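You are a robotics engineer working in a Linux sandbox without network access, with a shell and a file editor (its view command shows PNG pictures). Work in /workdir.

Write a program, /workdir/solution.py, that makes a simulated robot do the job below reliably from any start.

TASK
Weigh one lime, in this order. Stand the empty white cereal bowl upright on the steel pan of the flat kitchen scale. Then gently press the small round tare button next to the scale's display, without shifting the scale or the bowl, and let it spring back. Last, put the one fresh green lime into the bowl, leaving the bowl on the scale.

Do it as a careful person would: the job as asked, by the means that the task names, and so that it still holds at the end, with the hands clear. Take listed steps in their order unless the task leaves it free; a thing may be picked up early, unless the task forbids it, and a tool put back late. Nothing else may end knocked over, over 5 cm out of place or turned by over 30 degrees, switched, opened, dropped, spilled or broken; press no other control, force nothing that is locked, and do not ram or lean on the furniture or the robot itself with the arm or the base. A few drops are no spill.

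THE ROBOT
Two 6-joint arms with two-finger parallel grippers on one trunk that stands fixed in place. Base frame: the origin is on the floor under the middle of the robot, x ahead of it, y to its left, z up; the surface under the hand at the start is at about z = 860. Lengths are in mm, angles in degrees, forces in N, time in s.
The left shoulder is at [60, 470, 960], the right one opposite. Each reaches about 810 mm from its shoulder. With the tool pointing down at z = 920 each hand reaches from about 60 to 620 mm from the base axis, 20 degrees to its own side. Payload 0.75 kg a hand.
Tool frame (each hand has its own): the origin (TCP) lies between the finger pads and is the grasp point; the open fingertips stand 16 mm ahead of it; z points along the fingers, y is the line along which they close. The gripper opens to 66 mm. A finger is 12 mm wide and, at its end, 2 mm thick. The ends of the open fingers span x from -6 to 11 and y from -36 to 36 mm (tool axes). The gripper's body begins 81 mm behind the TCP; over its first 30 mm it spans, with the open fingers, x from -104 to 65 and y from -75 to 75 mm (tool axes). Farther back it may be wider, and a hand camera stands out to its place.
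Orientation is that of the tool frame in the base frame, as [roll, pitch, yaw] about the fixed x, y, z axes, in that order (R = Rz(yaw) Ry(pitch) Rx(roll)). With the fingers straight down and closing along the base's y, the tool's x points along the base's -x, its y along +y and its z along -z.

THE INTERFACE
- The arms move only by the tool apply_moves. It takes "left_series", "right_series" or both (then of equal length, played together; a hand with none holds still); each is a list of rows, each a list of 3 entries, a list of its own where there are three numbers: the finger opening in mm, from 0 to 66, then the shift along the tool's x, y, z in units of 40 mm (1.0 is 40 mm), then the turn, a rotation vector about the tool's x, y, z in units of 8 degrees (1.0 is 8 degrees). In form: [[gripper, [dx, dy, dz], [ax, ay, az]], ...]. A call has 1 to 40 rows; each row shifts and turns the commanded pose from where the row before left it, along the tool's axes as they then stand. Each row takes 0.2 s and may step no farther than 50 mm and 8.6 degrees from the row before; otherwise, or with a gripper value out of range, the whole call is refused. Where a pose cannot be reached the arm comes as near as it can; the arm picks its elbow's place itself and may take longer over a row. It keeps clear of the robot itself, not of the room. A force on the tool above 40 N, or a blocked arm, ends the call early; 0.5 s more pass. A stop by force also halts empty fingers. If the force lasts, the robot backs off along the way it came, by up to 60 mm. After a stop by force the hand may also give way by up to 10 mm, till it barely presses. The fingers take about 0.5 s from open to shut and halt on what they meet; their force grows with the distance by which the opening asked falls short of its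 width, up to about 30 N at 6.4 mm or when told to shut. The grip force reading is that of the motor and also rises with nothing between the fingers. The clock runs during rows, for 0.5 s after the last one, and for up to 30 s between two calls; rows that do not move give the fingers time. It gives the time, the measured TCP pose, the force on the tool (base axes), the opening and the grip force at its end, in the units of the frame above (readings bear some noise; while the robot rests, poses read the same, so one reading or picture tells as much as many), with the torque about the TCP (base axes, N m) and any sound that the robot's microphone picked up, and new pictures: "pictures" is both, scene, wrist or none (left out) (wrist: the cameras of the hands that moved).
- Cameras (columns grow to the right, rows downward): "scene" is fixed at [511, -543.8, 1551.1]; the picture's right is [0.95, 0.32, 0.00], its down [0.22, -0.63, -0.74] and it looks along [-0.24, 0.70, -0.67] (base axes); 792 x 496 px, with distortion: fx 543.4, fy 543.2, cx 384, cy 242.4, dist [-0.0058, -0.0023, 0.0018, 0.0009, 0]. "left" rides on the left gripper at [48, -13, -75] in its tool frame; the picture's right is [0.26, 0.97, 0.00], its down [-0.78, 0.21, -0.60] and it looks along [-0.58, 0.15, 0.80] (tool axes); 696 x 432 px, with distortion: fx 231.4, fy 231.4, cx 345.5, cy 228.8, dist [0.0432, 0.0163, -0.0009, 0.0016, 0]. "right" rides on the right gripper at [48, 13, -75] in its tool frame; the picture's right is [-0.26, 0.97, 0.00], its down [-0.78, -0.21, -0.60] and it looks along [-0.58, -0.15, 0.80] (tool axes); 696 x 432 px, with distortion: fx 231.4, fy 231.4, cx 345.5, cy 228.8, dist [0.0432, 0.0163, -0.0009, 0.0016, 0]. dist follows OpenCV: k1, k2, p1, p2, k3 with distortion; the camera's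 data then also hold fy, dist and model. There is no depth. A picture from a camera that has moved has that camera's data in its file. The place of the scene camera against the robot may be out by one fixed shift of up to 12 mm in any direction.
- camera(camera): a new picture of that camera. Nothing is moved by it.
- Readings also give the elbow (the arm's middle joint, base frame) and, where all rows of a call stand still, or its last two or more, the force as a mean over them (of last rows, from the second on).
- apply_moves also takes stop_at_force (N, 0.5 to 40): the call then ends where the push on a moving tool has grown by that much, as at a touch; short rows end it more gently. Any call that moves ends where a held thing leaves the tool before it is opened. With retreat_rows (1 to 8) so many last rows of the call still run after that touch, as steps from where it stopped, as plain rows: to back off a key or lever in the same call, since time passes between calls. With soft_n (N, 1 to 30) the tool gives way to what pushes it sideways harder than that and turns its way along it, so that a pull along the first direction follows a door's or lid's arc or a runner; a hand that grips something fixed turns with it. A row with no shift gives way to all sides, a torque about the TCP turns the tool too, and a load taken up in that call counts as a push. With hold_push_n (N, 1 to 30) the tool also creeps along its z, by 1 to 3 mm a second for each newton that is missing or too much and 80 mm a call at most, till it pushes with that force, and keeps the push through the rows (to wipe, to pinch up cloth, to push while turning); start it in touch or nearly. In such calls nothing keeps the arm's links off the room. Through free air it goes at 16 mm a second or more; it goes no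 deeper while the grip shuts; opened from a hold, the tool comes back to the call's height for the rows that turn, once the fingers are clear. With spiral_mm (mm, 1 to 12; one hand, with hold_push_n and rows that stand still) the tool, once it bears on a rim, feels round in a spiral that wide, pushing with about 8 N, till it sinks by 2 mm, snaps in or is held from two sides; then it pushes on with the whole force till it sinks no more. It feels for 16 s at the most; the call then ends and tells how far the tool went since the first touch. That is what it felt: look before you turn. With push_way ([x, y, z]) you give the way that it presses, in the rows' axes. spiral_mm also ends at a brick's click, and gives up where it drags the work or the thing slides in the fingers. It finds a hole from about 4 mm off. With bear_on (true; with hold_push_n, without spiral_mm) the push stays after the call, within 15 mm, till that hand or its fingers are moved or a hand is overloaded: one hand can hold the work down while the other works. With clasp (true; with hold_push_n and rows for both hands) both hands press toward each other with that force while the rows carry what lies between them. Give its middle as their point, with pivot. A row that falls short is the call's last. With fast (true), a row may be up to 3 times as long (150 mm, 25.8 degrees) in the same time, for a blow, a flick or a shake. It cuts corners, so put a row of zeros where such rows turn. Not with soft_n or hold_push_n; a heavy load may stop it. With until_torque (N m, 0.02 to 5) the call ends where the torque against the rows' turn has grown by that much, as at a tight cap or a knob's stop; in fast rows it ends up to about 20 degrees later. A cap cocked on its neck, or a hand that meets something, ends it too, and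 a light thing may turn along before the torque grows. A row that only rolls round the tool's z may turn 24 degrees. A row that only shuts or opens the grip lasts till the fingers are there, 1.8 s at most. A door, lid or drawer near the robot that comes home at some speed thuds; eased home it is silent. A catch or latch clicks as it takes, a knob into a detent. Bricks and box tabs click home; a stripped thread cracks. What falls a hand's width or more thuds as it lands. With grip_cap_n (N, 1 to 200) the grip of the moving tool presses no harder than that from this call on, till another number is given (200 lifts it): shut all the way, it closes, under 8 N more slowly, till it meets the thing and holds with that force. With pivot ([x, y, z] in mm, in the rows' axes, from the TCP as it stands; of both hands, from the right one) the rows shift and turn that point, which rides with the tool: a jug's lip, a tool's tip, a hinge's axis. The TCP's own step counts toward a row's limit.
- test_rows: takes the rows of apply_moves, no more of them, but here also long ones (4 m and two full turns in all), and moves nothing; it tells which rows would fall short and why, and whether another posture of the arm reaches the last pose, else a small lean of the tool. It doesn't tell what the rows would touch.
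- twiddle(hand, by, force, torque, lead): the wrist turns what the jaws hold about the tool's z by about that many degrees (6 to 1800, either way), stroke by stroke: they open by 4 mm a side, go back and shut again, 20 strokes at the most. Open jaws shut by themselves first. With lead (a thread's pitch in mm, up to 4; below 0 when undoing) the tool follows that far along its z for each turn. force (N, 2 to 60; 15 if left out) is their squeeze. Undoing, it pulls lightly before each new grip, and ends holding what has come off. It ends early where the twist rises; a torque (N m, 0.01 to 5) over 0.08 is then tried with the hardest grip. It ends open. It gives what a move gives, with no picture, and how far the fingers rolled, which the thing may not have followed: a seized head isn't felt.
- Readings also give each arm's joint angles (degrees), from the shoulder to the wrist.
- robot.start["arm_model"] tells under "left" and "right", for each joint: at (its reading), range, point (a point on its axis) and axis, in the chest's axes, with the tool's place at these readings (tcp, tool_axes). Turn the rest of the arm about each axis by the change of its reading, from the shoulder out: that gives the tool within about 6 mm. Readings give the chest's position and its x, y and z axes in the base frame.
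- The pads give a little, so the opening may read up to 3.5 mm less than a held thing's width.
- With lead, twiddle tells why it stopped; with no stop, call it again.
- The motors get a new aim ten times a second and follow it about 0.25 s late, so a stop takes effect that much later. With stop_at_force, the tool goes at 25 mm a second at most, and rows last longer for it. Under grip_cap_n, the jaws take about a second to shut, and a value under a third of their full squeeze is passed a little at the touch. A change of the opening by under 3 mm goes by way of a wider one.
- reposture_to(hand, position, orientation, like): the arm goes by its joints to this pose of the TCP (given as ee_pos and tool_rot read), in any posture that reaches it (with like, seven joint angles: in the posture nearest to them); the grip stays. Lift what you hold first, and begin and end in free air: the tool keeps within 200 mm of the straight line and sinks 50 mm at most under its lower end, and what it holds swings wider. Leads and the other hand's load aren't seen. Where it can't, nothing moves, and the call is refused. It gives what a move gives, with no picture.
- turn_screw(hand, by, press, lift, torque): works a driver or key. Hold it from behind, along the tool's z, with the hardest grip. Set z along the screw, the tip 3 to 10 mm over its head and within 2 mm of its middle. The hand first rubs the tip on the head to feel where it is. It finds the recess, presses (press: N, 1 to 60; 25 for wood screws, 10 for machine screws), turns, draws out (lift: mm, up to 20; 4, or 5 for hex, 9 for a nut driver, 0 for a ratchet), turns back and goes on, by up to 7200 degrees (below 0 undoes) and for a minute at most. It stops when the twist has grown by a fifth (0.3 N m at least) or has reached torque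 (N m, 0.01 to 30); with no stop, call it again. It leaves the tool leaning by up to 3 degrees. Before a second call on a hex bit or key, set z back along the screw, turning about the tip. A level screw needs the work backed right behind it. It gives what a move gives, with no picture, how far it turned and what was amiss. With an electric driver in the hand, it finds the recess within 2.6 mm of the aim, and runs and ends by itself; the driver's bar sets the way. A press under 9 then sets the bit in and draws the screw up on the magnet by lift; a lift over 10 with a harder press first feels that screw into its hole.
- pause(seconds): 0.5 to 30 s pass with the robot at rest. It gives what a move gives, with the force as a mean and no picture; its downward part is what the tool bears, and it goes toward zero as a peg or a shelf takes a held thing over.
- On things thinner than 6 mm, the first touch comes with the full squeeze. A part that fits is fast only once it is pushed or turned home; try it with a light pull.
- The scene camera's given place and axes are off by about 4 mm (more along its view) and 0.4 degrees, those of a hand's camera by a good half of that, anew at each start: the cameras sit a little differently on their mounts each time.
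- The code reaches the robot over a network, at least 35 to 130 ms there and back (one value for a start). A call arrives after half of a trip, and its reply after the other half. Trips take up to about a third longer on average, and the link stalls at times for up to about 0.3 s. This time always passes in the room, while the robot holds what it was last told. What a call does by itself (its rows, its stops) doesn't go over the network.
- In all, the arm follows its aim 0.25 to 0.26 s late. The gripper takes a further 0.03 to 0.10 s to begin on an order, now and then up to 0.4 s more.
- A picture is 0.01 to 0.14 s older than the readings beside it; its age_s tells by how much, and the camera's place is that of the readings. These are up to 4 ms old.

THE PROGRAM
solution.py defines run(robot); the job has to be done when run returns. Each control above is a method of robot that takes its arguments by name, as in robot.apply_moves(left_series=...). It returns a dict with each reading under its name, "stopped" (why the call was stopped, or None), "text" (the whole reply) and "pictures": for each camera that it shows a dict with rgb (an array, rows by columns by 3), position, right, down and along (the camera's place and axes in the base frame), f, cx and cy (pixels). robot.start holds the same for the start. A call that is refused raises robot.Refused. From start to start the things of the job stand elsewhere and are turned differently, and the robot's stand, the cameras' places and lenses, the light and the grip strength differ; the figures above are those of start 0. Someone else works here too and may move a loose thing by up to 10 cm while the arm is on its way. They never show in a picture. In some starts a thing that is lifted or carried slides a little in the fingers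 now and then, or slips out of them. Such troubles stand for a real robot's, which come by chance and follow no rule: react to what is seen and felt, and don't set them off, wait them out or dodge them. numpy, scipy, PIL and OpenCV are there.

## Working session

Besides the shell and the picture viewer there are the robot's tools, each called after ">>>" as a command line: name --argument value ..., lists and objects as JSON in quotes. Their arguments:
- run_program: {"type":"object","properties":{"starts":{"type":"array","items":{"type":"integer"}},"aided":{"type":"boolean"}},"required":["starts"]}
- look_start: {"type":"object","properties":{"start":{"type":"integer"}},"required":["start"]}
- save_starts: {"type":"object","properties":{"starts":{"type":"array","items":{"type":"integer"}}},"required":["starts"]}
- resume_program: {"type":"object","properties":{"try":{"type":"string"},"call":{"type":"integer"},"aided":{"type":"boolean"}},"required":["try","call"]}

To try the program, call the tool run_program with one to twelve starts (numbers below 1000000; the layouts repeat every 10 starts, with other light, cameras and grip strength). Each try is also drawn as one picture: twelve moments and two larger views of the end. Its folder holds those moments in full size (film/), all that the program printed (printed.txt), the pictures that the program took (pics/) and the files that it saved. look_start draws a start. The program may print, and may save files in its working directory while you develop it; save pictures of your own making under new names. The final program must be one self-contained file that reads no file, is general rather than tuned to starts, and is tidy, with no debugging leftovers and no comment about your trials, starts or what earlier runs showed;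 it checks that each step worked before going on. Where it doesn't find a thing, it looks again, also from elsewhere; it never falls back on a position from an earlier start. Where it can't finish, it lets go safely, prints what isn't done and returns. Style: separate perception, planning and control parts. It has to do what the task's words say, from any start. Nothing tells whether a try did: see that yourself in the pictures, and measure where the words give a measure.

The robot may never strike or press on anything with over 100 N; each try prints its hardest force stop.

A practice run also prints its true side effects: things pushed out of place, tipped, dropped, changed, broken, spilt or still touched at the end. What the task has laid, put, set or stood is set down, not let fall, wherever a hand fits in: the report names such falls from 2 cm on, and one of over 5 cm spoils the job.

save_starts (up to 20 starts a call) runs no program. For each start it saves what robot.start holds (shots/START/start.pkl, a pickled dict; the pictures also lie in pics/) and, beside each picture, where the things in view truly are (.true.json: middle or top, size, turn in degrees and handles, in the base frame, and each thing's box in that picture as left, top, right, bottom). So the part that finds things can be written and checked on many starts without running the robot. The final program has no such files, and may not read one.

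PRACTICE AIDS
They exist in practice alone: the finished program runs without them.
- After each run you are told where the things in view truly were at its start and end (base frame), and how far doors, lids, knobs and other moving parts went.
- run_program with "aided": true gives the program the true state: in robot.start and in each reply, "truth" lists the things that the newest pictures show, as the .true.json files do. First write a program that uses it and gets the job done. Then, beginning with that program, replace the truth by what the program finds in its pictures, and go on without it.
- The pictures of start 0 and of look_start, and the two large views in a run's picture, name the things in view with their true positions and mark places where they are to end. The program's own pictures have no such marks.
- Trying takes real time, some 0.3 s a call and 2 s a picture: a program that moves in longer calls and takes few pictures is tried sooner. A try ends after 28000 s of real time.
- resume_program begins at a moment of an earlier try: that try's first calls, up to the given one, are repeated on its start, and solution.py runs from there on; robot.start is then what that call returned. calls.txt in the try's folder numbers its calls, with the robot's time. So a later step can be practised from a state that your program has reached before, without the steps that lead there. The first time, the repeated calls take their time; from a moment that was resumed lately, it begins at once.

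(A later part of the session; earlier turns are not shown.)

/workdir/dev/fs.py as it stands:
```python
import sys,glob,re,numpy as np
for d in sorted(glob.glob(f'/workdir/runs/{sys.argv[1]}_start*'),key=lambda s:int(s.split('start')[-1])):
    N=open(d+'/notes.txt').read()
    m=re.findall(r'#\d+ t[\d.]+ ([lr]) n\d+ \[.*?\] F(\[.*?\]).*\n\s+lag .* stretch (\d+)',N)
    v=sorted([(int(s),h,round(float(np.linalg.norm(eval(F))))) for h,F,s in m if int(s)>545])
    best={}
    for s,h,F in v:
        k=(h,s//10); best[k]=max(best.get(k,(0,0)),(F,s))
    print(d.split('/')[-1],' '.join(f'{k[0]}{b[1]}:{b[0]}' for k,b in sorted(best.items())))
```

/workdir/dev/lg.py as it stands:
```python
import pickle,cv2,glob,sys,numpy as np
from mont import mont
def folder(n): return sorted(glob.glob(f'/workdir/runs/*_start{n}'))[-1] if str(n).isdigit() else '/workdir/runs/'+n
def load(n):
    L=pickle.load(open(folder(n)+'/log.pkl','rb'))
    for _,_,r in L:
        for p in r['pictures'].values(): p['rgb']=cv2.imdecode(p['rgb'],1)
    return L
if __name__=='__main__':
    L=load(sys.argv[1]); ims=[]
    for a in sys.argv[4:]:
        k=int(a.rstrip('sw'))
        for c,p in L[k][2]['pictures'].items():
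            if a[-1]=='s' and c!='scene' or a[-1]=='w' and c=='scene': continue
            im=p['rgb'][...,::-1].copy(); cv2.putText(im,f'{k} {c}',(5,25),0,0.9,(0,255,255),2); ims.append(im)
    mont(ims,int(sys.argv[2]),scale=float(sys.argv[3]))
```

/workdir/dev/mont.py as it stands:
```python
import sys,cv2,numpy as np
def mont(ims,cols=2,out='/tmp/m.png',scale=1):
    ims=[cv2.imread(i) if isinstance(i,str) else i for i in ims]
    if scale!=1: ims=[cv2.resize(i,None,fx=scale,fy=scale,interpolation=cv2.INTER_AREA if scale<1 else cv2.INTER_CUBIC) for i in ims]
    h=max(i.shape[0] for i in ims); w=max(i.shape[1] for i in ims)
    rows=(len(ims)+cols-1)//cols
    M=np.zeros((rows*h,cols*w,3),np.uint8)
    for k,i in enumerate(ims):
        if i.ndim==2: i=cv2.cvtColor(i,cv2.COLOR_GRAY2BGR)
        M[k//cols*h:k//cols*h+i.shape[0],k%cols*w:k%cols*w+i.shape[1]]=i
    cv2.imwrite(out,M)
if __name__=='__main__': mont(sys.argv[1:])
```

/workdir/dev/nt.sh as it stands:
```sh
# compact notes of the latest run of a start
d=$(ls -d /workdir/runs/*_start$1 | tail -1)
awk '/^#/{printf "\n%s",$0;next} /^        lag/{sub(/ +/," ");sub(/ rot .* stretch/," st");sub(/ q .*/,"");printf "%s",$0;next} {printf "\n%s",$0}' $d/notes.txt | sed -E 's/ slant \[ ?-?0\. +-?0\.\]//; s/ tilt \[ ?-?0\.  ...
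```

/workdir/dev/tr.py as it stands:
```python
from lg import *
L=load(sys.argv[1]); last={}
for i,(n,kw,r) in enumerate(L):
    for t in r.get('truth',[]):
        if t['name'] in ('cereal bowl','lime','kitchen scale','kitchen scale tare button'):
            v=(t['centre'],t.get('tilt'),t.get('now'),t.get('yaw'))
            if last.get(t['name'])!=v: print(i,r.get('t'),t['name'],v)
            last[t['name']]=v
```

>>> run_program --starts '[13,9,18,5,24,26,27,28,29,30,31,32]' --aided true

```text
start 13: the program ran to its end; ended at 122 s after 67 calls; force stops 0; side effects: none; picture: runs/012_start13/film.png
truly, at the start (base frame, mm): cereal bowl middle [490.0, 230.0, 894.0], turned -90.0 degrees; kitchen scale pan top [548.0, 30.0, 878.0], turned -90.0 degrees; kitchen scale tare button middle [444.0, -25.0, 879.0], slid to -0.0 (shut 0.0, open 2.0); lime middle [282.0, -59.0, 883.0], turned 122.0 degrees; kitchen scale middle [530.0, 30.0, 869.0], turned -90.0 degrees; teaspoon middle [580.0, -110.0, 867.0], turned -5.0 degrees; mug middle [600.0, -220.0, 907.0], turned -130.0 degrees; measuring jug middle [610.0, 400.0, 932.0], turned -120.0 degrees
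truly, at the end (base frame, mm): cereal bowl middle [553.0, 23.0, 912.0], turned -100.0 degrees; kitchen scale tare button middle [444.0, -25.0, 879.0], slid to -0.0 (shut 0.0, open 2.0); lime middle [565.0, 8.0, 911.0], turned -61.0 degrees; mug middle [560.0, -340.0, 907.0], turned -160.0 degrees; measuring jug middle [610.0, 400.0, 932.0], turned -120.0 degrees; mug middle [600.0, -220.0, 907.0], turned -130.0 degrees
truly, parts that move: kitchen scale tare button slides from 0 (shut) to 2 (open) mm: -0 at the start, -0 to 2 on the way, -0 at the end
Done: the bowl is on the scale, tared, with the lime in it.

start 9: the program ran to its end; ended at 113 s after 63 calls; force stops 0; side effects: none; picture: runs/012_start9/film.png
truly, at the start (base frame, mm): cereal bowl middle [440.0, 180.0, 894.0], turned -90.0 degrees; kitchen scale pan top [498.0, -20.0, 878.0], turned -90.0 degrees; kitchen scale tare button middle [394.0, -75.0, 879.0], slid to -0.0 (shut 0.0, open 2.0); lime middle [283.0, -53.0, 883.0], turned -172.0 degrees; kitchen scale middle [480.0, -20.0, 869.0], turned -90.0 degrees; teaspoon middle [530.0, -160.0, 867.0], turned -5.0 degrees; mug middle [550.0, -270.0, 907.0], turned -130.0 degrees; measuring jug middle [560.0, 350.0, 932.0], turned -120.0 degrees; mug middle [510.0, -390.0, 907.0], turned -160.0 degrees
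truly, at the end (base frame, mm): cereal bowl middle [502.0, -25.0, 912.0], turned -99.0 degrees; kitchen scale tare button middle [394.0, -75.0, 879.0], slid to -0.0 (shut 0.0, open 2.0); lime middle [506.0, -12.0, 909.0], turned 57.0 degrees; mug middle [510.0, -390.0, 907.0], turned -160.0 degrees; measuring jug middle [560.0, 350.0, 932.0], turned -120.0 degrees; mug middle [550.0, -270.0, 907.0], turned -130.0 degrees; teaspoon middle [530.0, -160.0, 867.0], turned -5.0 degrees; kitchen scale middle [480.0, -20.0, 869.0], turned -90.0 degrees
truly, parts that move: kitchen scale tare button slides from 0 (shut) to 2 (open) mm: -0 at the start, -0 to 2 on the way, -0 at the end
Done: the bowl is on the scale, tared, with the lime in it.

start 18: the program ran to its end; ended at 122 s after 71 calls; force stops 0; side effects: none; picture: runs/012_start18/film.png
truly, at the start (base frame, mm): cereal bowl middle [490.0, 230.0, 894.0], turned -90.0 degrees; kitchen scale pan top [548.0, 30.0, 878.0], turned -90.0 degrees; kitchen scale tare button middle [444.0, -25.0, 879.0], slid to -0.0 (shut 0.0, open 2.0); lime middle [302.0, -168.0, 883.0], turned 123.0 degrees; kitchen scale middle [530.0, 30.0, 869.0], turned -90.0 degrees; teaspoon middle [580.0, -110.0, 867.0], turned -5.0 degrees; mug middle [600.0, -220.0, 907.0], turned -130.0 degrees; measuring jug middle [610.0, 400.0, 932.0], turned -120.0 degrees; mug middle [560.0, -340.0, 907.0], turned -160.0 degrees
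truly, at the end (base frame, mm): cereal bowl middle [530.0, 20.0, 912.0], turned -129.0 degrees; kitchen scale pan top [548.0, 30.0, 878.0], turned -90.0 degrees; kitchen scale tare button middle [444.0, -25.0, 879.0], slid to -0.0 (shut 0.0, open 2.0); lime middle [544.0, 33.0, 910.0], turned -129.0 degrees; mug middle [560.0, -340.0, 907.0], turned -160.0 degrees; measuring jug middle [610.0, 400.0, 932.0], turned -120.0 degrees; mug middle [600.0, -220.0, 907.0], turned -130.0 degrees
truly, parts that move: kitchen scale tare button slides from 0 (shut) to 2 (open) mm: -0 at the start, -0 to 2 on the way, -0 at the end
Done: the bowl is on the scale, tared, with the lime in it.

start 5: the program ran to its end; ended at 122 s after 65 calls; force stops 0; side effects: none; picture: runs/012_start5/film.png
truly, at the start (base frame, mm): cereal bowl middle [490.0, 180.0, 894.0], turned -90.0 degrees; kitchen scale pan top [548.0, -20.0, 878.0], turned -90.0 degrees; kitchen scale tare button middle [444.0, -75.0, 879.0], slid to -0.0 (shut 0.0, open 2.0); lime middle [340.0, -230.0, 883.0], turned -170.0 degrees; kitchen scale middle [530.0, -20.0, 869.0], turned -90.0 degrees; teaspoon middle [580.0, -160.0, 867.0], turned -5.0 degrees; mug middle [600.0, -270.0, 907.0], turned -130.0 degrees
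truly, at the end (base frame, mm): cereal bowl middle [550.0, -25.0, 912.0], turned -109.0 degrees; kitchen scale tare button middle [444.0, -75.0, 879.0], slid to -0.0 (shut 0.0, open 2.0); lime middle [561.0, -10.0, 910.0], turned 47.0 degrees; mug middle [560.0, -390.0, 907.0], turned -160.0 degrees; measuring jug middle [610.0, 350.0, 932.0], turned -120.0 degrees; mug middle [600.0, -270.0, 907.0], turned -130.0 degrees; teaspoon middle [580.0, -160.0, 867.0], turned -5.0 degrees
truly, parts that move: kitchen scale tare button slides from 0 (shut) to 2 (open) mm: -0 at the start, -0 to 1.6 on the way, -0 at the end
Done: the bowl is on the scale, tared, with the lime in it.

start 24: the program ran to its end; ended at 111 s after 63 calls; force stops 0; side effects: none; picture: runs/012_start24/film.png
truly, at the start (base frame, mm): cereal bowl middle [440.0, 180.0, 894.0], turned -90.0 degrees; kitchen scale pan top [498.0, -20.0, 878.0], turned -90.0 degrees; kitchen scale tare button middle [394.0, -75.0, 879.0], slid to -0.0 (shut 0.0, open 2.0); lime middle [431.0, -272.0, 883.0], turned 146.0 degrees; kitchen scale middle [480.0, -20.0, 869.0], turned -90.0 degrees; measuring jug middle [560.0, 350.0, 932.0], turned -120.0 degrees; teaspoon middle [530.0, -160.0, 867.0], turned -5.0 degrees; mug middle [550.0, -270.0, 907.0], turned -130.0 degrees; mug middle [510.0, -390.0, 907.0], turned -160.0 degrees
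truly, at the end (base frame, mm): cereal bowl middle [500.0, -25.0, 912.0], turned -99.0 degrees; kitchen scale tare button middle [394.0, -75.0, 879.0], slid to -0.0 (shut 0.0, open 2.0); lime middle [511.0, -15.0, 909.0], turned -136.0 degrees; mug middle [510.0, -390.0, 907.0], turned -160.0 degrees; measuring jug middle [560.0, 350.0, 932.0], turned -120.0 degrees; mug middle [550.0, -270.0, 907.0], turned -130.0 degrees; teaspoon middle [530.0, -160.0, 867.0], turned -5.0 degrees; kitchen scale middle [480.0, -20.0, 869.0], turned -90.0 degrees
truly, parts that move: kitchen scale tare button slides from 0 (shut) to 2 (open) mm: -0 at the start, -0 to 2 on the way, -0 at the end; kettle switch turns from 0 (shut) to 14 (open) degrees: 0 at the start, 0 to 0 on the way, 0 at the end
Done: the bowl is on the scale, tared, with the lime in it.

start 26: the program ran to its end; ended at 120 s after 68 calls; force stops 0; side effects: none; picture: runs/012_start26/film.png
truly, at the start (base frame, mm): cereal bowl middle [440.0, 180.0, 894.0], turned -90.0 degrees; kitchen scale pan top [498.0, -20.0, 878.0], turned -90.0 degrees; kitchen scale tare button middle [394.0, -75.0, 879.0], slid to -0.0 (shut 0.0, open 2.0); lime middle [381.0, -233.0, 883.0], turned -155.0 degrees; kitchen scale middle [480.0, -20.0, 869.0], turned -90.0 degrees; teaspoon middle [530.0, -160.0, 867.0], turned -5.0 degrees; mug middle [550.0, -270.0, 907.0], turned -130.0 degrees; measuring jug middle [560.0, 350.0, 932.0], turned -120.0 degrees; mug middle [510.0, -390.0, 907.0], turned -160.0 degrees
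truly, at the end (base frame, mm): cereal bowl middle [501.0, -23.0, 912.0], turned -99.0 degrees; kitchen scale pan top [498.0, -20.0, 878.0], turned -90.0 degrees; kitchen scale tare button middle [394.0, -75.0, 879.0], slid to -0.0 (shut 0.0, open 2.0); lime middle [509.0, -10.0, 909.0], turned 56.0 degrees; mug middle [510.0, -390.0, 907.0], turned -160.0 degrees; measuring jug middle [560.0, 350.0, 932.0], turned -120.0 degrees; mug middle [550.0, -270.0, 907.0], turned -130.0 degrees; teaspoon middle [530.0, -160.0, 867.0], turned -5.0 degrees; kitchen scale middle [480.0, -20.0, 869.0], turned -90.0 degrees
truly, parts that move: kitchen scale tare button slides from 0 (shut) to 2 (open) mm: -0 at the start, -0 to 2 on the way, -0 at the end; kettle switch turns from 0 (shut) to 14 (open) degrees: 0 at the start, 0 to 0 on the way, 0 at the end; kettle lid turns from 0 (shut) to 82 (open) degrees: -0 at the start, -0 to -0 on the way, -0 at the end
Done: the bowl is on the scale, tared, with the lime in it.

start 27: the program ran to its end; ended at 120 s after 68 calls; force stops 0; side effects: none; picture: runs/012_start27/film.png
truly, at the start (base frame, mm): cereal bowl middle [440.0, 180.0, 894.0], turned -90.0 degrees; kitchen scale pan top [498.0, -20.0, 878.0], turned -90.0 degrees; kitchen scale tare button middle [394.0, -75.0, 879.0], slid to -0.0 (shut 0.0, open 2.0); lime middle [295.0, -225.0, 883.0], turned -6.0 degrees; kitchen scale middle [480.0, -20.0, 869.0], turned -90.0 degrees; teaspoon middle [530.0, -160.0, 867.0], turned -5.0 degrees; mug middle [550.0, -270.0, 907.0], turned -130.0 degrees; measuring jug middle [560.0, 350.0, 932.0], turned -120.0 degrees; mug middle [510.0, -390.0, 907.0], turned -160.0 degrees
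truly, at the end (base frame, mm): cereal bowl middle [501.0, -17.0, 912.0], turned -112.0 degrees; kitchen scale pan top [498.0, -20.0, 878.0], turned -90.0 degrees; kitchen scale tare button middle [394.0, -75.0, 879.0], slid to -0.0 (shut 0.0, open 2.0); lime middle [514.0, -15.0, 909.0], turned 36.0 degrees; mug middle [510.0, -390.0, 907.0], turned -160.0 degrees; measuring jug middle [560.0, 350.0, 932.0], turned -120.0 degrees; mug middle [550.0, -270.0, 907.0], turned -130.0 degrees; teaspoon middle [530.0, -160.0, 867.0], turned -5.0 degrees; kitchen scale middle [480.0, -20.0, 869.0], turned -90.0 degrees
truly, parts that move: kitchen scale tare button slides from 0 (shut) to 2 (open) mm: -0 at the start, -0 to 2 on the way, -0 at the end
Done: the bowl is on the scale, tared, with the lime in it.

start 28: the program ran to its end; ended at 131 s after 72 calls; force stops 0; side effects: none; picture: runs/012_start28/film.png
truly, at the start (base frame, mm): cereal bowl middle [490.0, 230.0, 894.0], turned -90.0 degrees; kitchen scale pan top [548.0, 30.0, 878.0], turned -90.0 degrees; kitchen scale tare button middle [444.0, -25.0, 879.0], slid to -0.0 (shut 0.0, open 2.0); lime middle [302.0, -168.0, 883.0], turned 123.0 degrees; kitchen scale middle [530.0, 30.0, 869.0], turned -90.0 degrees; measuring jug middle [610.0, 400.0, 932.0], turned -120.0 degrees; mug middle [600.0, -220.0, 907.0], turned -130.0 degrees; teaspoon middle [580.0, -110.0, 867.0], turned -5.0 degrees
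truly, at the end (base frame, mm): cereal bowl middle [542.0, 18.0, 912.0], turned -118.0 degrees; kitchen scale pan top [548.0, 30.0, 878.0], turned -90.0 degrees; kitchen scale tare button middle [444.0, -25.0, 879.0], slid to -0.0 (shut 0.0, open 2.0); lime middle [551.0, 32.0, 909.0], turned -112.0 degrees; mug middle [560.0, -340.0, 907.0], turned -160.0 degrees; measuring jug middle [610.0, 400.0, 932.0], turned -120.0 degrees; mug middle [600.0, -220.0, 907.0], turned -130.0 degrees
truly, parts that move: kitchen scale tare button slides from 0 (shut) to 2 (open) mm: -0 at the start, -0 to 2 on the way, -0 at the end
Done: the bowl is on the scale, tared, with the lime in it.

start 29: the program ran to its end; ended at 116 s after 65 calls; force stops 0; side effects: none; picture: runs/012_start29/film.png
truly, at the start (base frame, mm): cereal bowl middle [440.0, 180.0, 894.0], turned -90.0 degrees; kitchen scale pan top [498.0, -20.0, 878.0], turned -90.0 degrees; kitchen scale tare button middle [394.0, -75.0, 879.0], slid to -0.0 (shut 0.0, open 2.0); lime middle [283.0, -53.0, 883.0], turned -172.0 degrees; kitchen scale middle [480.0, -20.0, 869.0], turned -90.0 degrees; measuring jug middle [560.0, 350.0, 932.0], turned -120.0 degrees; teaspoon middle [530.0, -160.0, 867.0], turned -5.0 degrees; mug middle [550.0, -270.0, 907.0], turned -130.0 degrees; mug middle [510.0, -390.0, 907.0], turned -160.0 degrees
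truly, at the end (base frame, mm): cereal bowl middle [503.0, -28.0, 912.0], turned -98.0 degrees; kitchen scale pan top [498.0, -20.0, 878.0], turned -90.0 degrees; kitchen scale tare button middle [394.0, -75.0, 879.0], slid to -0.0 (shut 0.0, open 2.0); lime middle [509.0, -22.0, 909.0], turned 66.0 degrees; mug middle [510.0, -390.0, 907.0], turned -160.0 degrees; measuring jug middle [560.0, 350.0, 932.0], turned -120.0 degrees; mug middle [550.0, -270.0, 907.0], turned -130.0 degrees; teaspoon middle [530.0, -160.0, 867.0], turned -5.0 degrees; kitchen scale middle [480.0, -20.0, 869.0], turned -90.0 degrees
truly, parts that move: kitchen scale tare button slides from 0 (shut) to 2 (open) mm: -0 at the start, -0 to 2 on the way, -0 at the end
Done: the bowl is on the scale, tared, with the lime in it.

start 30: the program ran to its end; ended at 119 s after 63 calls; force stops 0; side effects: none; picture: runs/012_start30/film.png
truly, at the start (base frame, mm): cereal bowl middle [490.0, 230.0, 894.0], turned -90.0 degrees; kitchen scale pan top [548.0, 30.0, 878.0], turned -90.0 degrees; kitchen scale tare button middle [444.0, -25.0, 879.0], slid to -0.0 (shut 0.0, open 2.0); lime middle [423.0, -167.0, 883.0], turned -149.0 degrees; kitchen scale middle [530.0, 30.0, 869.0], turned -90.0 degrees; teaspoon middle [580.0, -110.0, 867.0], turned -5.0 degrees; mug middle [600.0, -220.0, 907.0], turned -130.0 degrees; measuring jug middle [610.0, 400.0, 932.0], turned -120.0 degrees; mug middle [560.0, -340.0, 907.0], turned -160.0 degrees
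truly, at the end (base frame, mm): cereal bowl middle [540.0, 18.0, 912.0], turned -106.0 degrees; kitchen scale pan top [548.0, 30.0, 878.0], turned -90.0 degrees; kitchen scale tare button middle [444.0, -25.0, 879.0], slid to -0.0 (shut 0.0, open 2.0); lime middle [551.0, 34.0, 910.0], turned 48.0 degrees; mug middle [560.0, -340.0, 907.0], turned -160.0 degrees; measuring jug middle [610.0, 400.0, 932.0], turned -120.0 degrees; mug middle [600.0, -220.0, 907.0], turned -130.0 degrees
truly, parts that move: kitchen scale tare button slides from 0 (shut) to 2 (open) mm: -0 at the start, -0 to 2 on the way, -0 at the end; kettle switch turns from 0 (shut) to 14 (open) degrees: 0 at the start, 0 to 0 on the way, 0 at the end
Done: the bowl is on the scale, tared, with the lime in it.

start 31: the program ran to its end; ended at 123 s after 68 calls; force stops 0; side effects: none; picture: runs/012_start31/film.png
truly, at the start (base frame, mm): cereal bowl middle [440.0, 180.0, 894.0], turned -90.0 degrees; kitchen scale pan top [498.0, -20.0, 878.0], turned -90.0 degrees; kitchen scale tare button middle [394.0, -75.0, 879.0], slid to -0.0 (shut 0.0, open 2.0); lime middle [294.0, -253.0, 883.0], turned 163.0 degrees; kitchen scale middle [480.0, -20.0, 869.0], turned -90.0 degrees; teaspoon middle [530.0, -160.0, 867.0], turned -5.0 degrees; mug middle [550.0, -270.0, 907.0], turned -130.0 degrees; mug middle [510.0, -390.0, 907.0], turned -160.0 degrees; measuring jug middle [560.0, 350.0, 932.0], turned -120.0 degrees
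truly, at the end (base frame, mm): cereal bowl middle [501.0, -23.0, 912.0], turned -99.0 degrees; kitchen scale pan top [498.0, -20.0, 878.0], turned -90.0 degrees; kitchen scale tare button middle [394.0, -75.0, 879.0], slid to -0.0 (shut 0.0, open 2.0); lime middle [505.0, -5.0, 909.0], turned -133.0 degrees; mug middle [510.0, -390.0, 907.0], turned -160.0 degrees; measuring jug middle [560.0, 350.0, 932.0], turned -120.0 degrees; mug middle [550.0, -270.0, 907.0], turned -130.0 degrees; teaspoon middle [530.0, -160.0, 867.0], turned -5.0 degrees; kitchen scale middle [480.0, -20.0, 869.0], turned -90.0 degrees; lid middle [530.0, -690.0, 1061.0], turned -82.0 degrees
truly, parts that move: kitchen scale tare button slides from 0 (shut) to 2 (open) mm: -0 at the start, -0 to 2 on the way, -0 at the end; kettle switch turns from 0 (shut) to 14 (open) degrees: 0 at the start, 0 to 0 on the way, 0 at the end
Done: the bowl is on the scale, tared, with the lime in it.

start 32: the program ran to its end; ended at 111 s after 65 calls; force stops 0; side effects: none; picture: runs/012_start32/film.png
truly, at the start (base frame, mm): cereal bowl middle [440.0, 180.0, 894.0], turned -90.0 degrees; kitchen scale pan top [498.0, -20.0, 878.0], turned -90.0 degrees; kitchen scale tare button middle [394.0, -75.0, 879.0], slid to -0.0 (shut 0.0, open 2.0); lime middle [406.0, -253.0, 883.0], turned -101.0 degrees; kitchen scale middle [480.0, -20.0, 869.0], turned -90.0 degrees; measuring jug middle [560.0, 350.0, 932.0], turned -120.0 degrees; teaspoon middle [530.0, -160.0, 867.0], turned -5.0 degrees; mug middle [550.0, -270.0, 907.0], turned -130.0 degrees; mug middle [510.0, -390.0, 907.0], turned -160.0 degrees
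truly, at the end (base frame, mm): cereal bowl middle [500.0, -25.0, 912.0], turned -103.0 degrees; kitchen scale pan top [498.0, -20.0, 878.0], turned -90.0 degrees; kitchen scale tare button middle [394.0, -75.0, 879.0], slid to -0.0 (shut 0.0, open 2.0); lime middle [513.0, -17.0, 909.0], turned 42.0 degrees; mug middle [510.0, -390.0, 907.0], turned -160.0 degrees; measuring jug middle [560.0, 350.0, 932.0], turned -120.0 degrees; mug middle [550.0, -270.0, 907.0], turned -130.0 degrees; teaspoon middle [530.0, -160.0, 867.0], turned -5.0 degrees; kitchen scale middle [480.0, -20.0, 869.0], turned -90.0 degrees
truly, parts that move: kitchen scale tare button slides from 0 (shut) to 2 (open) mm: -0 at the start, -0 to 2 on the way, -0 at the end; kettle lid turns from 0 (shut) to 82 (open) degrees: -0 at the start, -0 to -0 on the way, -0 at the end
Done: the bowl is on the scale, tared, with the lime in it.
```

```bash
cd /workdir/dev; python3 an.py 012; python3 fs.py 012; for s in 18 28 27; do echo == $s; python3 tr.py $s | tail -16; done; sh nt.sh 18 | tail -32 | head -24
```

```text
012_start5 lgrip9 fall2 rgrip41 fall7 off[ 2. -4.] shift1 tilt0 F33 0.93 0.88 0.93 0.82 0.91 None: [] ['True'] lean ['32'] ['click'] []
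012_start9 lgrip10 fall3 rgrip41 fall6 off[ 4. -5.] shift0 tilt0 F27 0.88 0.86 0.93 0.90 0.96 None: [] ['True'] lean ['22'] ['click'] []
012_start13 lgrip10 fall2 lgrip43 fall7 off[ 5. -7.] shift0 tilt0 F35 0.86 0.90 0.93 0.70 0.87 None: [] ['True'] lean ['33'] ['click'] []
012_start18 lgrip8 fall1 rgrip42 fall7 off[-7. -4.] shift13 tilt2 F35 0.86 0.71 0.92 0.97 0.92 None: ['track_bowl'] ['True'] lean ['38'] ['click'] []
012_start24 lgrip9 fall2 rgrip43 fall2 off[ 2. -5.] shift0 tilt0 F29 0.92 0.87 0.93 0.92 0.97 None: [] ['True'] lean ['24'] ['click'] []
012_start26 lgrip10 fall2 rgrip44 fall5 off[ 3. -3.] shift0 tilt0 F29 0.90 0.89 0.95 0.90 0.95 None: [] ['True'] lean ['23'] ['click'] []
012_start27 lgrip10 fall1 rgrip43 fall7 off[3. 3.] shift0 tilt0 F30 0.92 0.92 0.97 1.00 0.90 None: [] ['True'] lean ['25'] ['click'] []
012_start28 lgrip10 fall2 rgrip42 fall12 off[ -3. -11.] shift3 tilt0 F35 0.81 0.84 0.92 1.00 0.90 None: ['track_scale', 'track_scale'] ['True'] lean ['36'] ['click'] []
012_start29 lgrip10 fall3 rgrip43 fall4 off[ 5. -8.] shift0 tilt0 F27 0.81 0.87 0.92 0.88 0.97 None: [] ['True'] lean ['22'] ['click'] []
012_start30 lgrip10 fall0 rgrip44 fall13 off[ -8. -12.] shift0 tilt0 F38 0.88 0.90 0.92 0.98 0.96 None: [] ['True'] lean ['38'] ['click'] []
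012_start31 lgrip10 fall2 rgrip41 fall2 off[ 3. -3.] shift0 tilt0 F28 0.79 0.84 0.95 0.97 0.95 None: [] ['True'] lean ['24'] ['click'] []
012_start32 lgrip10 w5@28 fall7 rgrip43 fall4 off[  7. -11.] shift8 tilt0 F26 0.91 0.83 0.98 1.00 1.00 None: [] ['True'] lean ['22'] ['click'] []
012_start5 l556:21 l566:27 l572:28 r554:26 r565:27 r583:33
012_start9 l549:15 l550:27 r566:24 r575:26 r583:23
012_start13 l546:28 l557:5 l563:25 l570:25 l589:34 l590:35 r566:10
012_start18 r559:25 r568:10 r577:14 r587:35
012_start24 r565:26 r577:29 r585:12
012_start26 l547:7 l553:27 r566:26 r577:29 r587:9
012_start27 r560:28 r580:30
012_start28 r553:26 r568:26 r570:10 r589:34 r590:35
012_start29 l548:27 r566:23 r574:24 r582:8
012_start30 l549:25 r546:27 r569:30 r575:9 r584:14 r594:38
012_start31 r562:24 r575:25 r581:8
012_start32 r567:26 r570:23
== 18
33 52.1 cereal bowl ([541.0, 26.0, 912.0], 1, None, -114.0)
34 53.1 cereal bowl ([541.0, 26.0, 913.0], 1, None, -114.0)
36 55.5 cereal bowl ([541.0, 26.0, 912.0], 0, None, -114.0)
48 75.5 kitchen scale tare button ([444.0, -25.0, 877.0], None, 2.0, None)
50 78.0 kitchen scale tare button ([444.0, -25.0, 879.0], None, -0.0, None)
60 98.4 lime ([299.0, -170.0, 883.0], 3, None, 123.0)
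61 103.7 lime ([420.0, -64.0, 1006.0], 25, None, -126.0)
62 105.6 lime ([481.0, -14.0, 1013.0], 36, None, -123.0)
63 107.4 lime ([496.0, 5.0, 972.0], 36, None, -123.0)
64 109.2 lime ([495.0, 1.0, 1002.0], 34, None, -124.0)
65 111.4 lime ([512.0, 19.0, 950.0], 36, None, -123.0)
66 113.2 cereal bowl ([537.0, 22.0, 913.0], 2, None, -122.0)
66 113.2 lime ([543.0, 30.0, 917.0], 37, None, -125.0)
67 114.4 cereal bowl ([530.0, 20.0, 912.0], 0, None, -129.0)
67 114.4 lime ([544.0, 33.0, 911.0], 19, None, -129.0)
68 116.4 lime ([544.0, 33.0, 910.0], 19, None, -129.0)
== 28
31 53.8 cereal bowl ([544.0, 21.0, 914.0], 4, None, -114.0)
32 55.1 cereal bowl ([544.0, 20.0, 914.0], 4, None, -114.0)
33 56.5 cereal bowl ([545.0, 19.0, 912.0], 0, None, -114.0)
49 84.9 kitchen scale tare button ([444.0, -25.0, 879.0], None, 0.2, None)
50 85.9 kitchen scale tare button ([444.0, -25.0, 878.0], None, 0.9, None)
51 87.0 kitchen scale tare button ([444.0, -25.0, 877.0], None, 2.0, None)
52 88.6 kitchen scale tare button ([444.0, -25.0, 879.0], None, -0.0, None)
62 109.6 lime ([300.0, -169.0, 883.0], 2, None, 123.0)
63 114.9 lime ([427.0, -69.0, 999.0], 29, None, -127.0)
64 116.9 lime ([494.0, -18.0, 1004.0], 40, None, -125.0)
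65 118.7 lime ([507.0, 0.0, 966.0], 40, None, -124.0)
66 120.5 lime ([525.0, 9.0, 939.0], 40, None, -125.0)
67 122.2 lime ([550.0, 25.0, 921.0], 41, None, -126.0)
68 123.7 cereal bowl ([542.0, 18.0, 912.0], 0, None, -118.0)
68 123.7 lime ([551.0, 32.0, 909.0], 29, None, -112.0)
69 125.7 lime ([551.0, 32.0, 909.0], 30, None, -112.0)
== 27
27 49.6 cereal bowl ([499.0, -16.0, 914.0], 4, None, -112.0)
28 50.6 cereal bowl ([499.0, -17.0, 914.0], 4, None, -112.0)
29 51.6 cereal bowl ([500.0, -17.0, 913.0], 2, None, -112.0)
30 52.6 cereal bowl ([501.0, -17.0, 913.0], 1, None, -112.0)
31 53.7 cereal bowl ([500.0, -17.0, 913.0], 2, None, -112.0)
32 55.1 cereal bowl ([501.0, -17.0, 912.0], 0, None, -112.0)
46 77.6 kitchen scale tare button ([394.0, -75.0, 878.0], None, 1.0, None)
47 78.7 kitchen scale tare button ([394.0, -75.0, 877.0], None, 2.0, None)
48 80.3 kitchen scale tare button ([394.0, -75.0, 879.0], None, -0.0, None)
58 101.2 lime ([295.0, -226.0, 883.0], 1, None, -6.0)
59 104.6 lime ([396.0, -121.0, 1010.0], 13, None, 37.0)
60 106.7 lime ([464.0, -49.0, 1010.0], 22, None, 34.0)
61 108.3 lime ([476.0, -38.0, 973.0], 21, None, 34.0)
62 110.0 lime ([485.0, -30.0, 944.0], 20, None, 34.0)
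63 111.5 lime ([504.0, -18.0, 916.0], 21, None, 33.0)
64 112.8 lime ([514.0, -15.0, 909.0], 0, None, 36.0)
 track_lime: [ 293.9 -173.1 887.6] yaw 111.0 tilt [-1.7 1.4] sup 0.97 seen 1.00 (0.1s)
#57 t93.1 r n7 [286.1, -179.5, 966.9] F[-0.7, -3.6, 3.1] w65.8/0.1 ['right'] lag [ 0.2 -0.4 -1.2] st 405
 track_lime: [ 296.4 -175.9 884.5] yaw 107.8 tilt [-1.7 1.4] sup 0.93 seen 1.00 (0.2s)
#58 t95.0 r n4 [290.2, -178.0, 934.9] F[1.7, 1.5, 6.8] w65.8/0.1 ['right'] lag [-0.8 0.6 -0.3] st 392
 track_lime: [ 298.8 -176.8 883.2] yaw 105.5 tilt [-1.7 1.4] sup 0.92 seen 1.00 (0.2s)
#59 t97.0 r n4 [297.7, -174.9, 890.8] F[1.3, 2.2, 6.1] w65.8/0.2 lag [-0.5 0.3 1.1] st 381
#60 t98.4 r n3 [297.6, -175.4, 888.3] F[-0.3, 2.2, 5.8] w41.7/30.2 lag [-0.6 -0.2 -1.4] st 381
 plan_lime_release: [540.9 9.4 931.9] yaw 214.8 lean 37
#61 t103.7 r n23 [420.1, -79.2, 1004.6] F[-0.6, -0.1, -8.4] w41.5/29.3 lag [ -0.1 0.5 -30.2] st 518
 plan_lime_release: [540.9 9.4 931.9] yaw 214.8 lean 37
#62 t105.6 r n6 [483.8, -29.7, 1008.5] F[-15.5, -17.3, -5.5] w41.5/29.3 ['right'] lag [ -2.8 -1.3 -11.3] st 550
 track_bowl: [537.6 14.3 941.8] yaw 0.0 tilt [-2.1 1.6] sup 0.71 seen 0.56 (0.2s)
 plan_lime_release: [536.9 15.1 921.7] yaw 215.4 lean 37
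#63 t107.4 r n4 [499.7, -11.9, 967.5] F[-16.8, -18.2, -3.1] w41.5/29.4 ['right'] lag [ -1.9 -1.9 -11.7] st 559
 track_bowl: None
#64 t109.2 r n5 [497.4, -15.1, 997.7] F[-4.2, -5.4, -9.7] w41.5/29.8 ['right'] lag [ 1.6 -1. -32.5] st 571
 track_bowl: [539.7 15.8 938.3] yaw -0.0 tilt [-1.9 1.6] sup 0.84 seen 0.53 (0.2s)
 plan_lime_release: [539. 16.6 918.3] yaw 215.4 lean 37
#65 t111.4 r n6 [515.6, 1.9, 945.9] F[0.0, -1.0, 5.3] w41.5/29.0 ['right'] lag [-2.8 -0.1 -6. ] st 569
 track_bowl: [546.6 15. 935.1] yaw -0.0 tilt [-1.5 1.6] sup 0.89 seen 0.41 (0.2s)
 plan_lime_release: [545.8 15.8 916. ] yaw 214.9 lean 38
#66 t113.2 r n4 [546.8, 13.4, 912.8] F[-21.5, -25.0, -2.3] w41.5/29.5 lag [-1.8 -2.5 -9.2] st 588
#67 t114.4 r n3 [547.8, 12.9, 911.6] F[-21.1, -24.3, -2.1] w54.2/0.0 lag [ -0.8 -3. -10.4] st 588
#68 t116.4 r n7 [522.3, -2.9, 997.2] F[23.9, 25.5, 5.2] w54.4/0.0 lag [ 3.1 1.3 -32.8] st 587
```

```bash
cd /workdir/dev; sh nt.sh 30 | tail -26 | head -20;  sh nt.sh 32 | sed -n 14,52p; python3 tr.py 32 | sed -n 4,30p
```

```text
 track_lime: [ 423.8 -173.3 878.2] yaw 29.8 tilt [-4.1 0.5] sup 0.95 seen 1.00 (0.2s)
#52 t91.4 r n4 [424.5, -173.0, 884.9] F[3.3, 2.9, 6.5] w66.4/0.0 lag [-0.4 0. -1.3] st 470
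#53 t93.3 r n3 [424.8, -173.0, 884.5] F[-3.5, -2.0, 4.4] w43.7/19.2 lag [-0.1 0. -1.7] st 470
 plan_lime_release: [542.3 17. 926.4] yaw -124.6 lean 39
#54 t100.1 r n30 [461.8, -110.8, 996.7] F[-1.7, 0.4, -9.5] w42.9/18.9 lag [ -0.5 -1.2 -30.2] st 539
 plan_lime_release: [542.3 17. 926.4] yaw -124.6 lean 39
#55 t102.1 r n6 [503.4, -44.0, 1001.1] F[-17.4, -16.2, -4.8] w42.9/19.3 ['right'] lag [ 0.4 -4. -10.8] st 547
 track_bowl: [541.2 22.1 939. ] yaw 0.0 tilt [-4.8 0.3] sup 1.00 seen 0.53 (0.2s)
 plan_lime_release: [542. 21.3 919.8] yaw -124.4 lean 39
#56 t103.9 r n4 [514.8, -19.0, 963.6] F[-17.6, -17.6, -3.4] w42.9/19.3 ['right'] lag [ -1.6 -2.9 -12.1] st 560
 track_bowl: [542.2 20.7 938.4] yaw 0.0 tilt [-4.6 0.3] sup 0.98 seen 0.40 (0.2s)
 plan_lime_release: [542.9 19.9 919.2] yaw -124.5 lean 39
#57 t105.8 r n4 [527.0, -4.9, 939.1] F[-21.0, -21.7, -3.6] w42.9/19.2 ['right'] lag [ -1. -3. -12.7] st 569
 track_bowl: [541.9 19.7 937.8] yaw -0.0 tilt [-4.3 -0.1] sup 0.98 seen 0.38 (0.2s)
 plan_lime_release: [542.7 18.9 918.6] yaw -124.5 lean 38
#58 t107.3 r n3 [543.5, 18.4, 918.6] F[-25.7, -25.3, -3.9] w42.9/19.1 lag [ -0.2 -3.6 -12.8] st 593
#59 t108.8 r n3 [544.0, 18.8, 918.9] F[-3.1, -4.7, 1.9] w54.2/0.1 lag [ 0.3 -3.2 -12.5] st 593
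#60 t110.9 r n7 [525.4, -0.1, 997.6] F[27.1, 25.7, 6.0] w54.0/0.0 lag [ 1.1 2.7 -32.4] st 594
#61 t117.7 r n31 [268.9, -316.2, 1114.3] F[10.5, 8.9, 7.6] w65.9/0.1 lag [ 3.9 3.8 -5.7] st 445
#62 t118.6 r n0 [268.6, -316.7, 1114.1] F[10.3, 8.8, 6.4] w65.9/0.1 {'hand': 'right', 'position': [265.0, -320.0, 1120.0], 'orientation': [-179.9496117958017, -4.278647241483507, -90.0018822818358], 'like': [39.0, -15.8,
#8 t20.0 l n5 [346.6, 243.1, 1008.6] F[-1.7, 1.5, 4.4] w55.9/0.2 ['left'] lag [-2.3 1.4 1. ] st 365
 track_bowl: [437.7 179.4 940.7] yaw -0.0 tilt [-0. -0.2] sup 0.87 seen 0.81 (0.2s)
#9 t21.6 l n4 [358.4, 233.9, 975.4] F[-0.9, 0.8, 6.1] w55.9/0.0 ['left'] lag [-1.5 0.9 -0.1] st 360
 track_bowl: [437.5 180.2 941. ] yaw 0.0 tilt [-0.4 -0. ] sup 0.92 seen 0.78 (0.2s)
#10 t23.7 l n6 [378.7, 218.9, 921.1] F[1.2, -1.0, 7.0] w55.9/0.0 lag [-1.7 1. -0. ] st 356
#11 t25.2 l n3 [378.7, 219.6, 919.4] F[1.2, -1.4, 7.8] w10.2/24.2 lag [-1.7 1.7 -1.7] st 356
#12 t27.2 l n7 [374.6, 222.3, 976.6] F[2.2, 0.2, -13.8] w9.7/24.4 lag [ -4.3 3.4 -23.7] st 393
 expected [444. 179.4 989.6]
#13 tNone {'camera': 'scene'} ['scene'] 
 find_carried_bowl: [444.5 180.9 989.6] yaw -0.0 slant [ 0.1 -0. ] sup 0.99 seen 0.88 (0.7s)
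 track_scale: [486.7 -22.7 879.7] yaw -0.2 sup 1.00 seen 1.00 (0.4s)
#14 t31.8 l n14 [442.3, 35.2, 962.9] F[-15.3, 19.1, -8.0] w9.6/23.6 lag [ -1.3 4.6 -13.4] st 539
 expected [503.6 -17.7 975.9]
#15 tNone {'camera': 'scene'} ['scene'] 
 find_carried_bowl: [504.8 -13.3 975.9] yaw 0.0 slant [-2.7 -0.4] sup 1.00 seen 0.90 (0.6s)
 track_scale: [487.5 -23.5 881.1] yaw -0.2 sup 1.00 seen 0.74 (0.3s)
#16 t33.5 l n1 [441.4, 25.5, 957.6] F[-15.6, 19.7, -7.9] w9.5/24.3 lag [ -2.3 4. -14.2] st 544
#17 t34.5 l n2 [442.1, 24.4, 957.9] F[-1.9, 1.6, 1.1] w9.5/24.0 lag [ -2.1 2.6 -10.4] st 542
#18 t35.4 l n2 [441.8, 24.8, 954.0] F[3.3, -4.6, 3.3] w9.5/24.1 lag [ -2.5 2.1 -10.8] st 541
#19 t36.4 l n2 [441.7, 25.1, 950.0] F[3.1, -5.3, 4.2] w9.5/23.8 lag [ -2.9 1.7 -11.3] st 539
#20 t37.3 l n2 [441.8, 25.3, 947.7] F[2.6, -4.0, 4.0] w9.5/23.5 lag [ -3.2 1.4 -10.1] st 538
#21 t38.3 l n2 [442.2, 25.7, 945.4] F[1.4, -2.8, 4.5] w9.5/23.7 lag [-3. 1.4 -8.9] st 537
#22 t39.2 l n2 [442.4, 26.0, 941.5] F[1.9, -3.1, 4.4] w9.5/24.2 lag [-2.9 1.5 -9.3] st 535
#23 t40.2 l n2 [442.4, 26.6, 938.4] F[1.3, -1.9, 5.0] w9.5/24.0 lag [-2.9 2. -8.9] st 534
#24 t41.1 l n2 [443.2, 26.0, 937.2] F[-0.4, 2.6, 4.7] w9.4/24.4 lag [-2.1 1.7 -6.6] st 533
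#25 t42.1 l n2 [443.7, 25.5, 936.4] F[5.5, -5.6, 8.2] w9.3/24.0 lag [-1.2 1.1 -3.9] st 532
#26 t43.1 l n2 [443.6, 25.7, 935.1] F[4.6, -5.9, 10.0] w9.3/23.8 lag [-0.7 1. -1.7] st 530
#27 t44.0 l n2 [443.4, 26.4, 930.9] F[4.9, -5.1, 9.2] w8.7/23.7 lag [-0.3 1.5 -2.4] st 529
#28 t45.0 l n2 [443.7, 24.6, 932.6] F[9.7, -10.9, 14.4] w4.8/23.3 lag [ 0.6 -0.2 2.8] st 527
#29 t47.2 l n3 [443.9, 24.1, 933.2] F[1.9, -3.0, 1.3] w34.6/0.4 lag [ 0.8 -0.7 3.4] st 527
#30 t49.1 l n7 [422.0, 48.7, 998.2] F[-0.4, 0.7, -9.3] w34.6/0.0 lag [ -0. -0.3 -31.8] st 536
#31 t52.5 l n14 [266.8, 315.4, 1114.6] F[10.6, -9.2, 6.9] w66.0/0.0 lag [ 1.8 -4.6 -5.4] st 440
#32 t53.3 l n0 [267.2, 317.7, 1114.7] F[6.9, -6.3, 4.8] w66.0/0.1 {'hand': 'left', 'position': [265.0, 320.0, 1120.0], 'orientation': [179.961306608482, 0.40174468443703565, 89.9998643449066], 'like': [36.5, -17.7, 0.0, 
#33 tNone {'camera': 'scene'} ['scene'] 
 track_scale: [487.3 -23.2 880.4] yaw -0.2 sup 1.00 seen 0.78 (0.3s)
 find_scale_and_bowl: [487.3 -23.2 880.4] yaw -0.2 sup 1.00 seen 0.78 (0.7s)
 find_scale_and_bowl: [507.6 -26.9 948.4] yaw 0.0 sup 1.00 seen 1.00 (0.7s)
 find_lime: [ 412.7 -257.7 886.5] yaw 67.5 sup 1.00 seen 1.00 (0.1s)
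#34 t57.4 r n13 [369.2, -115.2, 1015.3] F[-4.8, -6.5, -0.9] w66.2/0.1 ['right'] lag [-0.8 -1.7 -6.5] st 468
0 0.0 kitchen scale ([480.0, -20.0, 869.0], 0, None, -90.0)
11 25.2 cereal bowl ([441.0, 182.0, 895.0], 1, None, -88.0)
12 27.2 cereal bowl ([436.0, 185.0, 950.0], 1, None, -88.0)
14 31.8 cereal bowl ([498.0, -12.0, 937.0], 3, None, -98.0)
16 33.5 cereal bowl ([497.0, -22.0, 932.0], 3, None, -98.0)
17 34.5 cereal bowl ([497.0, -23.0, 933.0], 3, None, -98.0)
18 35.4 cereal bowl ([497.0, -23.0, 929.0], 3, None, -98.0)
19 36.4 cereal bowl ([497.0, -23.0, 925.0], 3, None, -98.0)
20 37.3 cereal bowl ([497.0, -23.0, 923.0], 3, None, -98.0)
21 38.3 cereal bowl ([498.0, -22.0, 921.0], 3, None, -98.0)
22 39.2 cereal bowl ([498.0, -22.0, 917.0], 3, None, -98.0)
23 40.2 cereal bowl ([498.0, -21.0, 914.0], 4, None, -98.0)
24 41.1 cereal bowl ([499.0, -22.0, 915.0], 5, None, -99.0)
25 42.1 cereal bowl ([499.0, -23.0, 916.0], 7, None, -99.0)
26 43.1 cereal bowl ([500.0, -23.0, 917.0], 9, None, -99.0)
27 44.0 cereal bowl ([499.0, -22.0, 920.0], 15, None, -99.0)
28 45.0 cereal bowl ([499.0, -22.0, 919.0], 15, None, -99.0)
29 47.2 cereal bowl ([505.0, -31.0, 912.0], 0, None, -102.0)
30 49.1 cereal bowl ([500.0, -25.0, 912.0], 0, None, -102.0)
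42 67.0 kitchen scale tare button ([394.0, -75.0, 879.0], None, 0.1, None)
43 68.0 kitchen scale tare button ([394.0, -75.0, 878.0], None, 1.2, None)
44 69.0 kitchen scale tare button ([394.0, -75.0, 877.0], None, 2.0, None)
45 70.5 kitchen scale tare button ([394.0, -75.0, 879.0], None, -0.0, None)
55 89.6 lime ([404.0, -253.0, 883.0], 3, None, -101.0)
56 95.6 lime ([437.0, -161.0, 1010.0], 20, None, 29.0)
57 97.5 lime ([471.0, -48.0, 1012.0], 29, None, 36.0)
58 99.2 lime ([478.0, -34.0, 977.0], 29, None, 37.0)
```

```bash
cd /workdir/dev; python3 lg.py 18 3 0.75 62w 63w 64w 65w 2>&1 | tail -3; cat lg.py
```

```text
import pickle,cv2,glob,sys,numpy as np
from mont import mont
def folder(n): return sorted(glob.glob(f'/workdir/runs/*_start{n}'))[-1] if str(n).isdigit() else '/workdir/runs/'+n
def load(n):
    L=pickle.load(open(folder(n)+'/log.pkl','rb'))
    for _,_,r in L:
        for p in r['pictures'].values(): p['rgb']=cv2.imdecode(p['rgb'],1)
    return L
if __name__=='__main__':
    L=load(sys.argv[1]); ims=[]
    for a in sys.argv[4:]:
        k=int(a.rstrip('sw'))
        for c,p in L[k][2]['pictures'].items():
            if a[-1]=='s' and c!='scene' or a[-1]=='w' and c=='scene': continue
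            im=p['rgb'][...,::-1].copy(); cv2.putText(im,f'{k} {c}',(5,25),0,0.9,(0,255,255),2); ims.append(im)
    mont(ims,int(sys.argv[2]),scale=float(sys.argv[3]))
```

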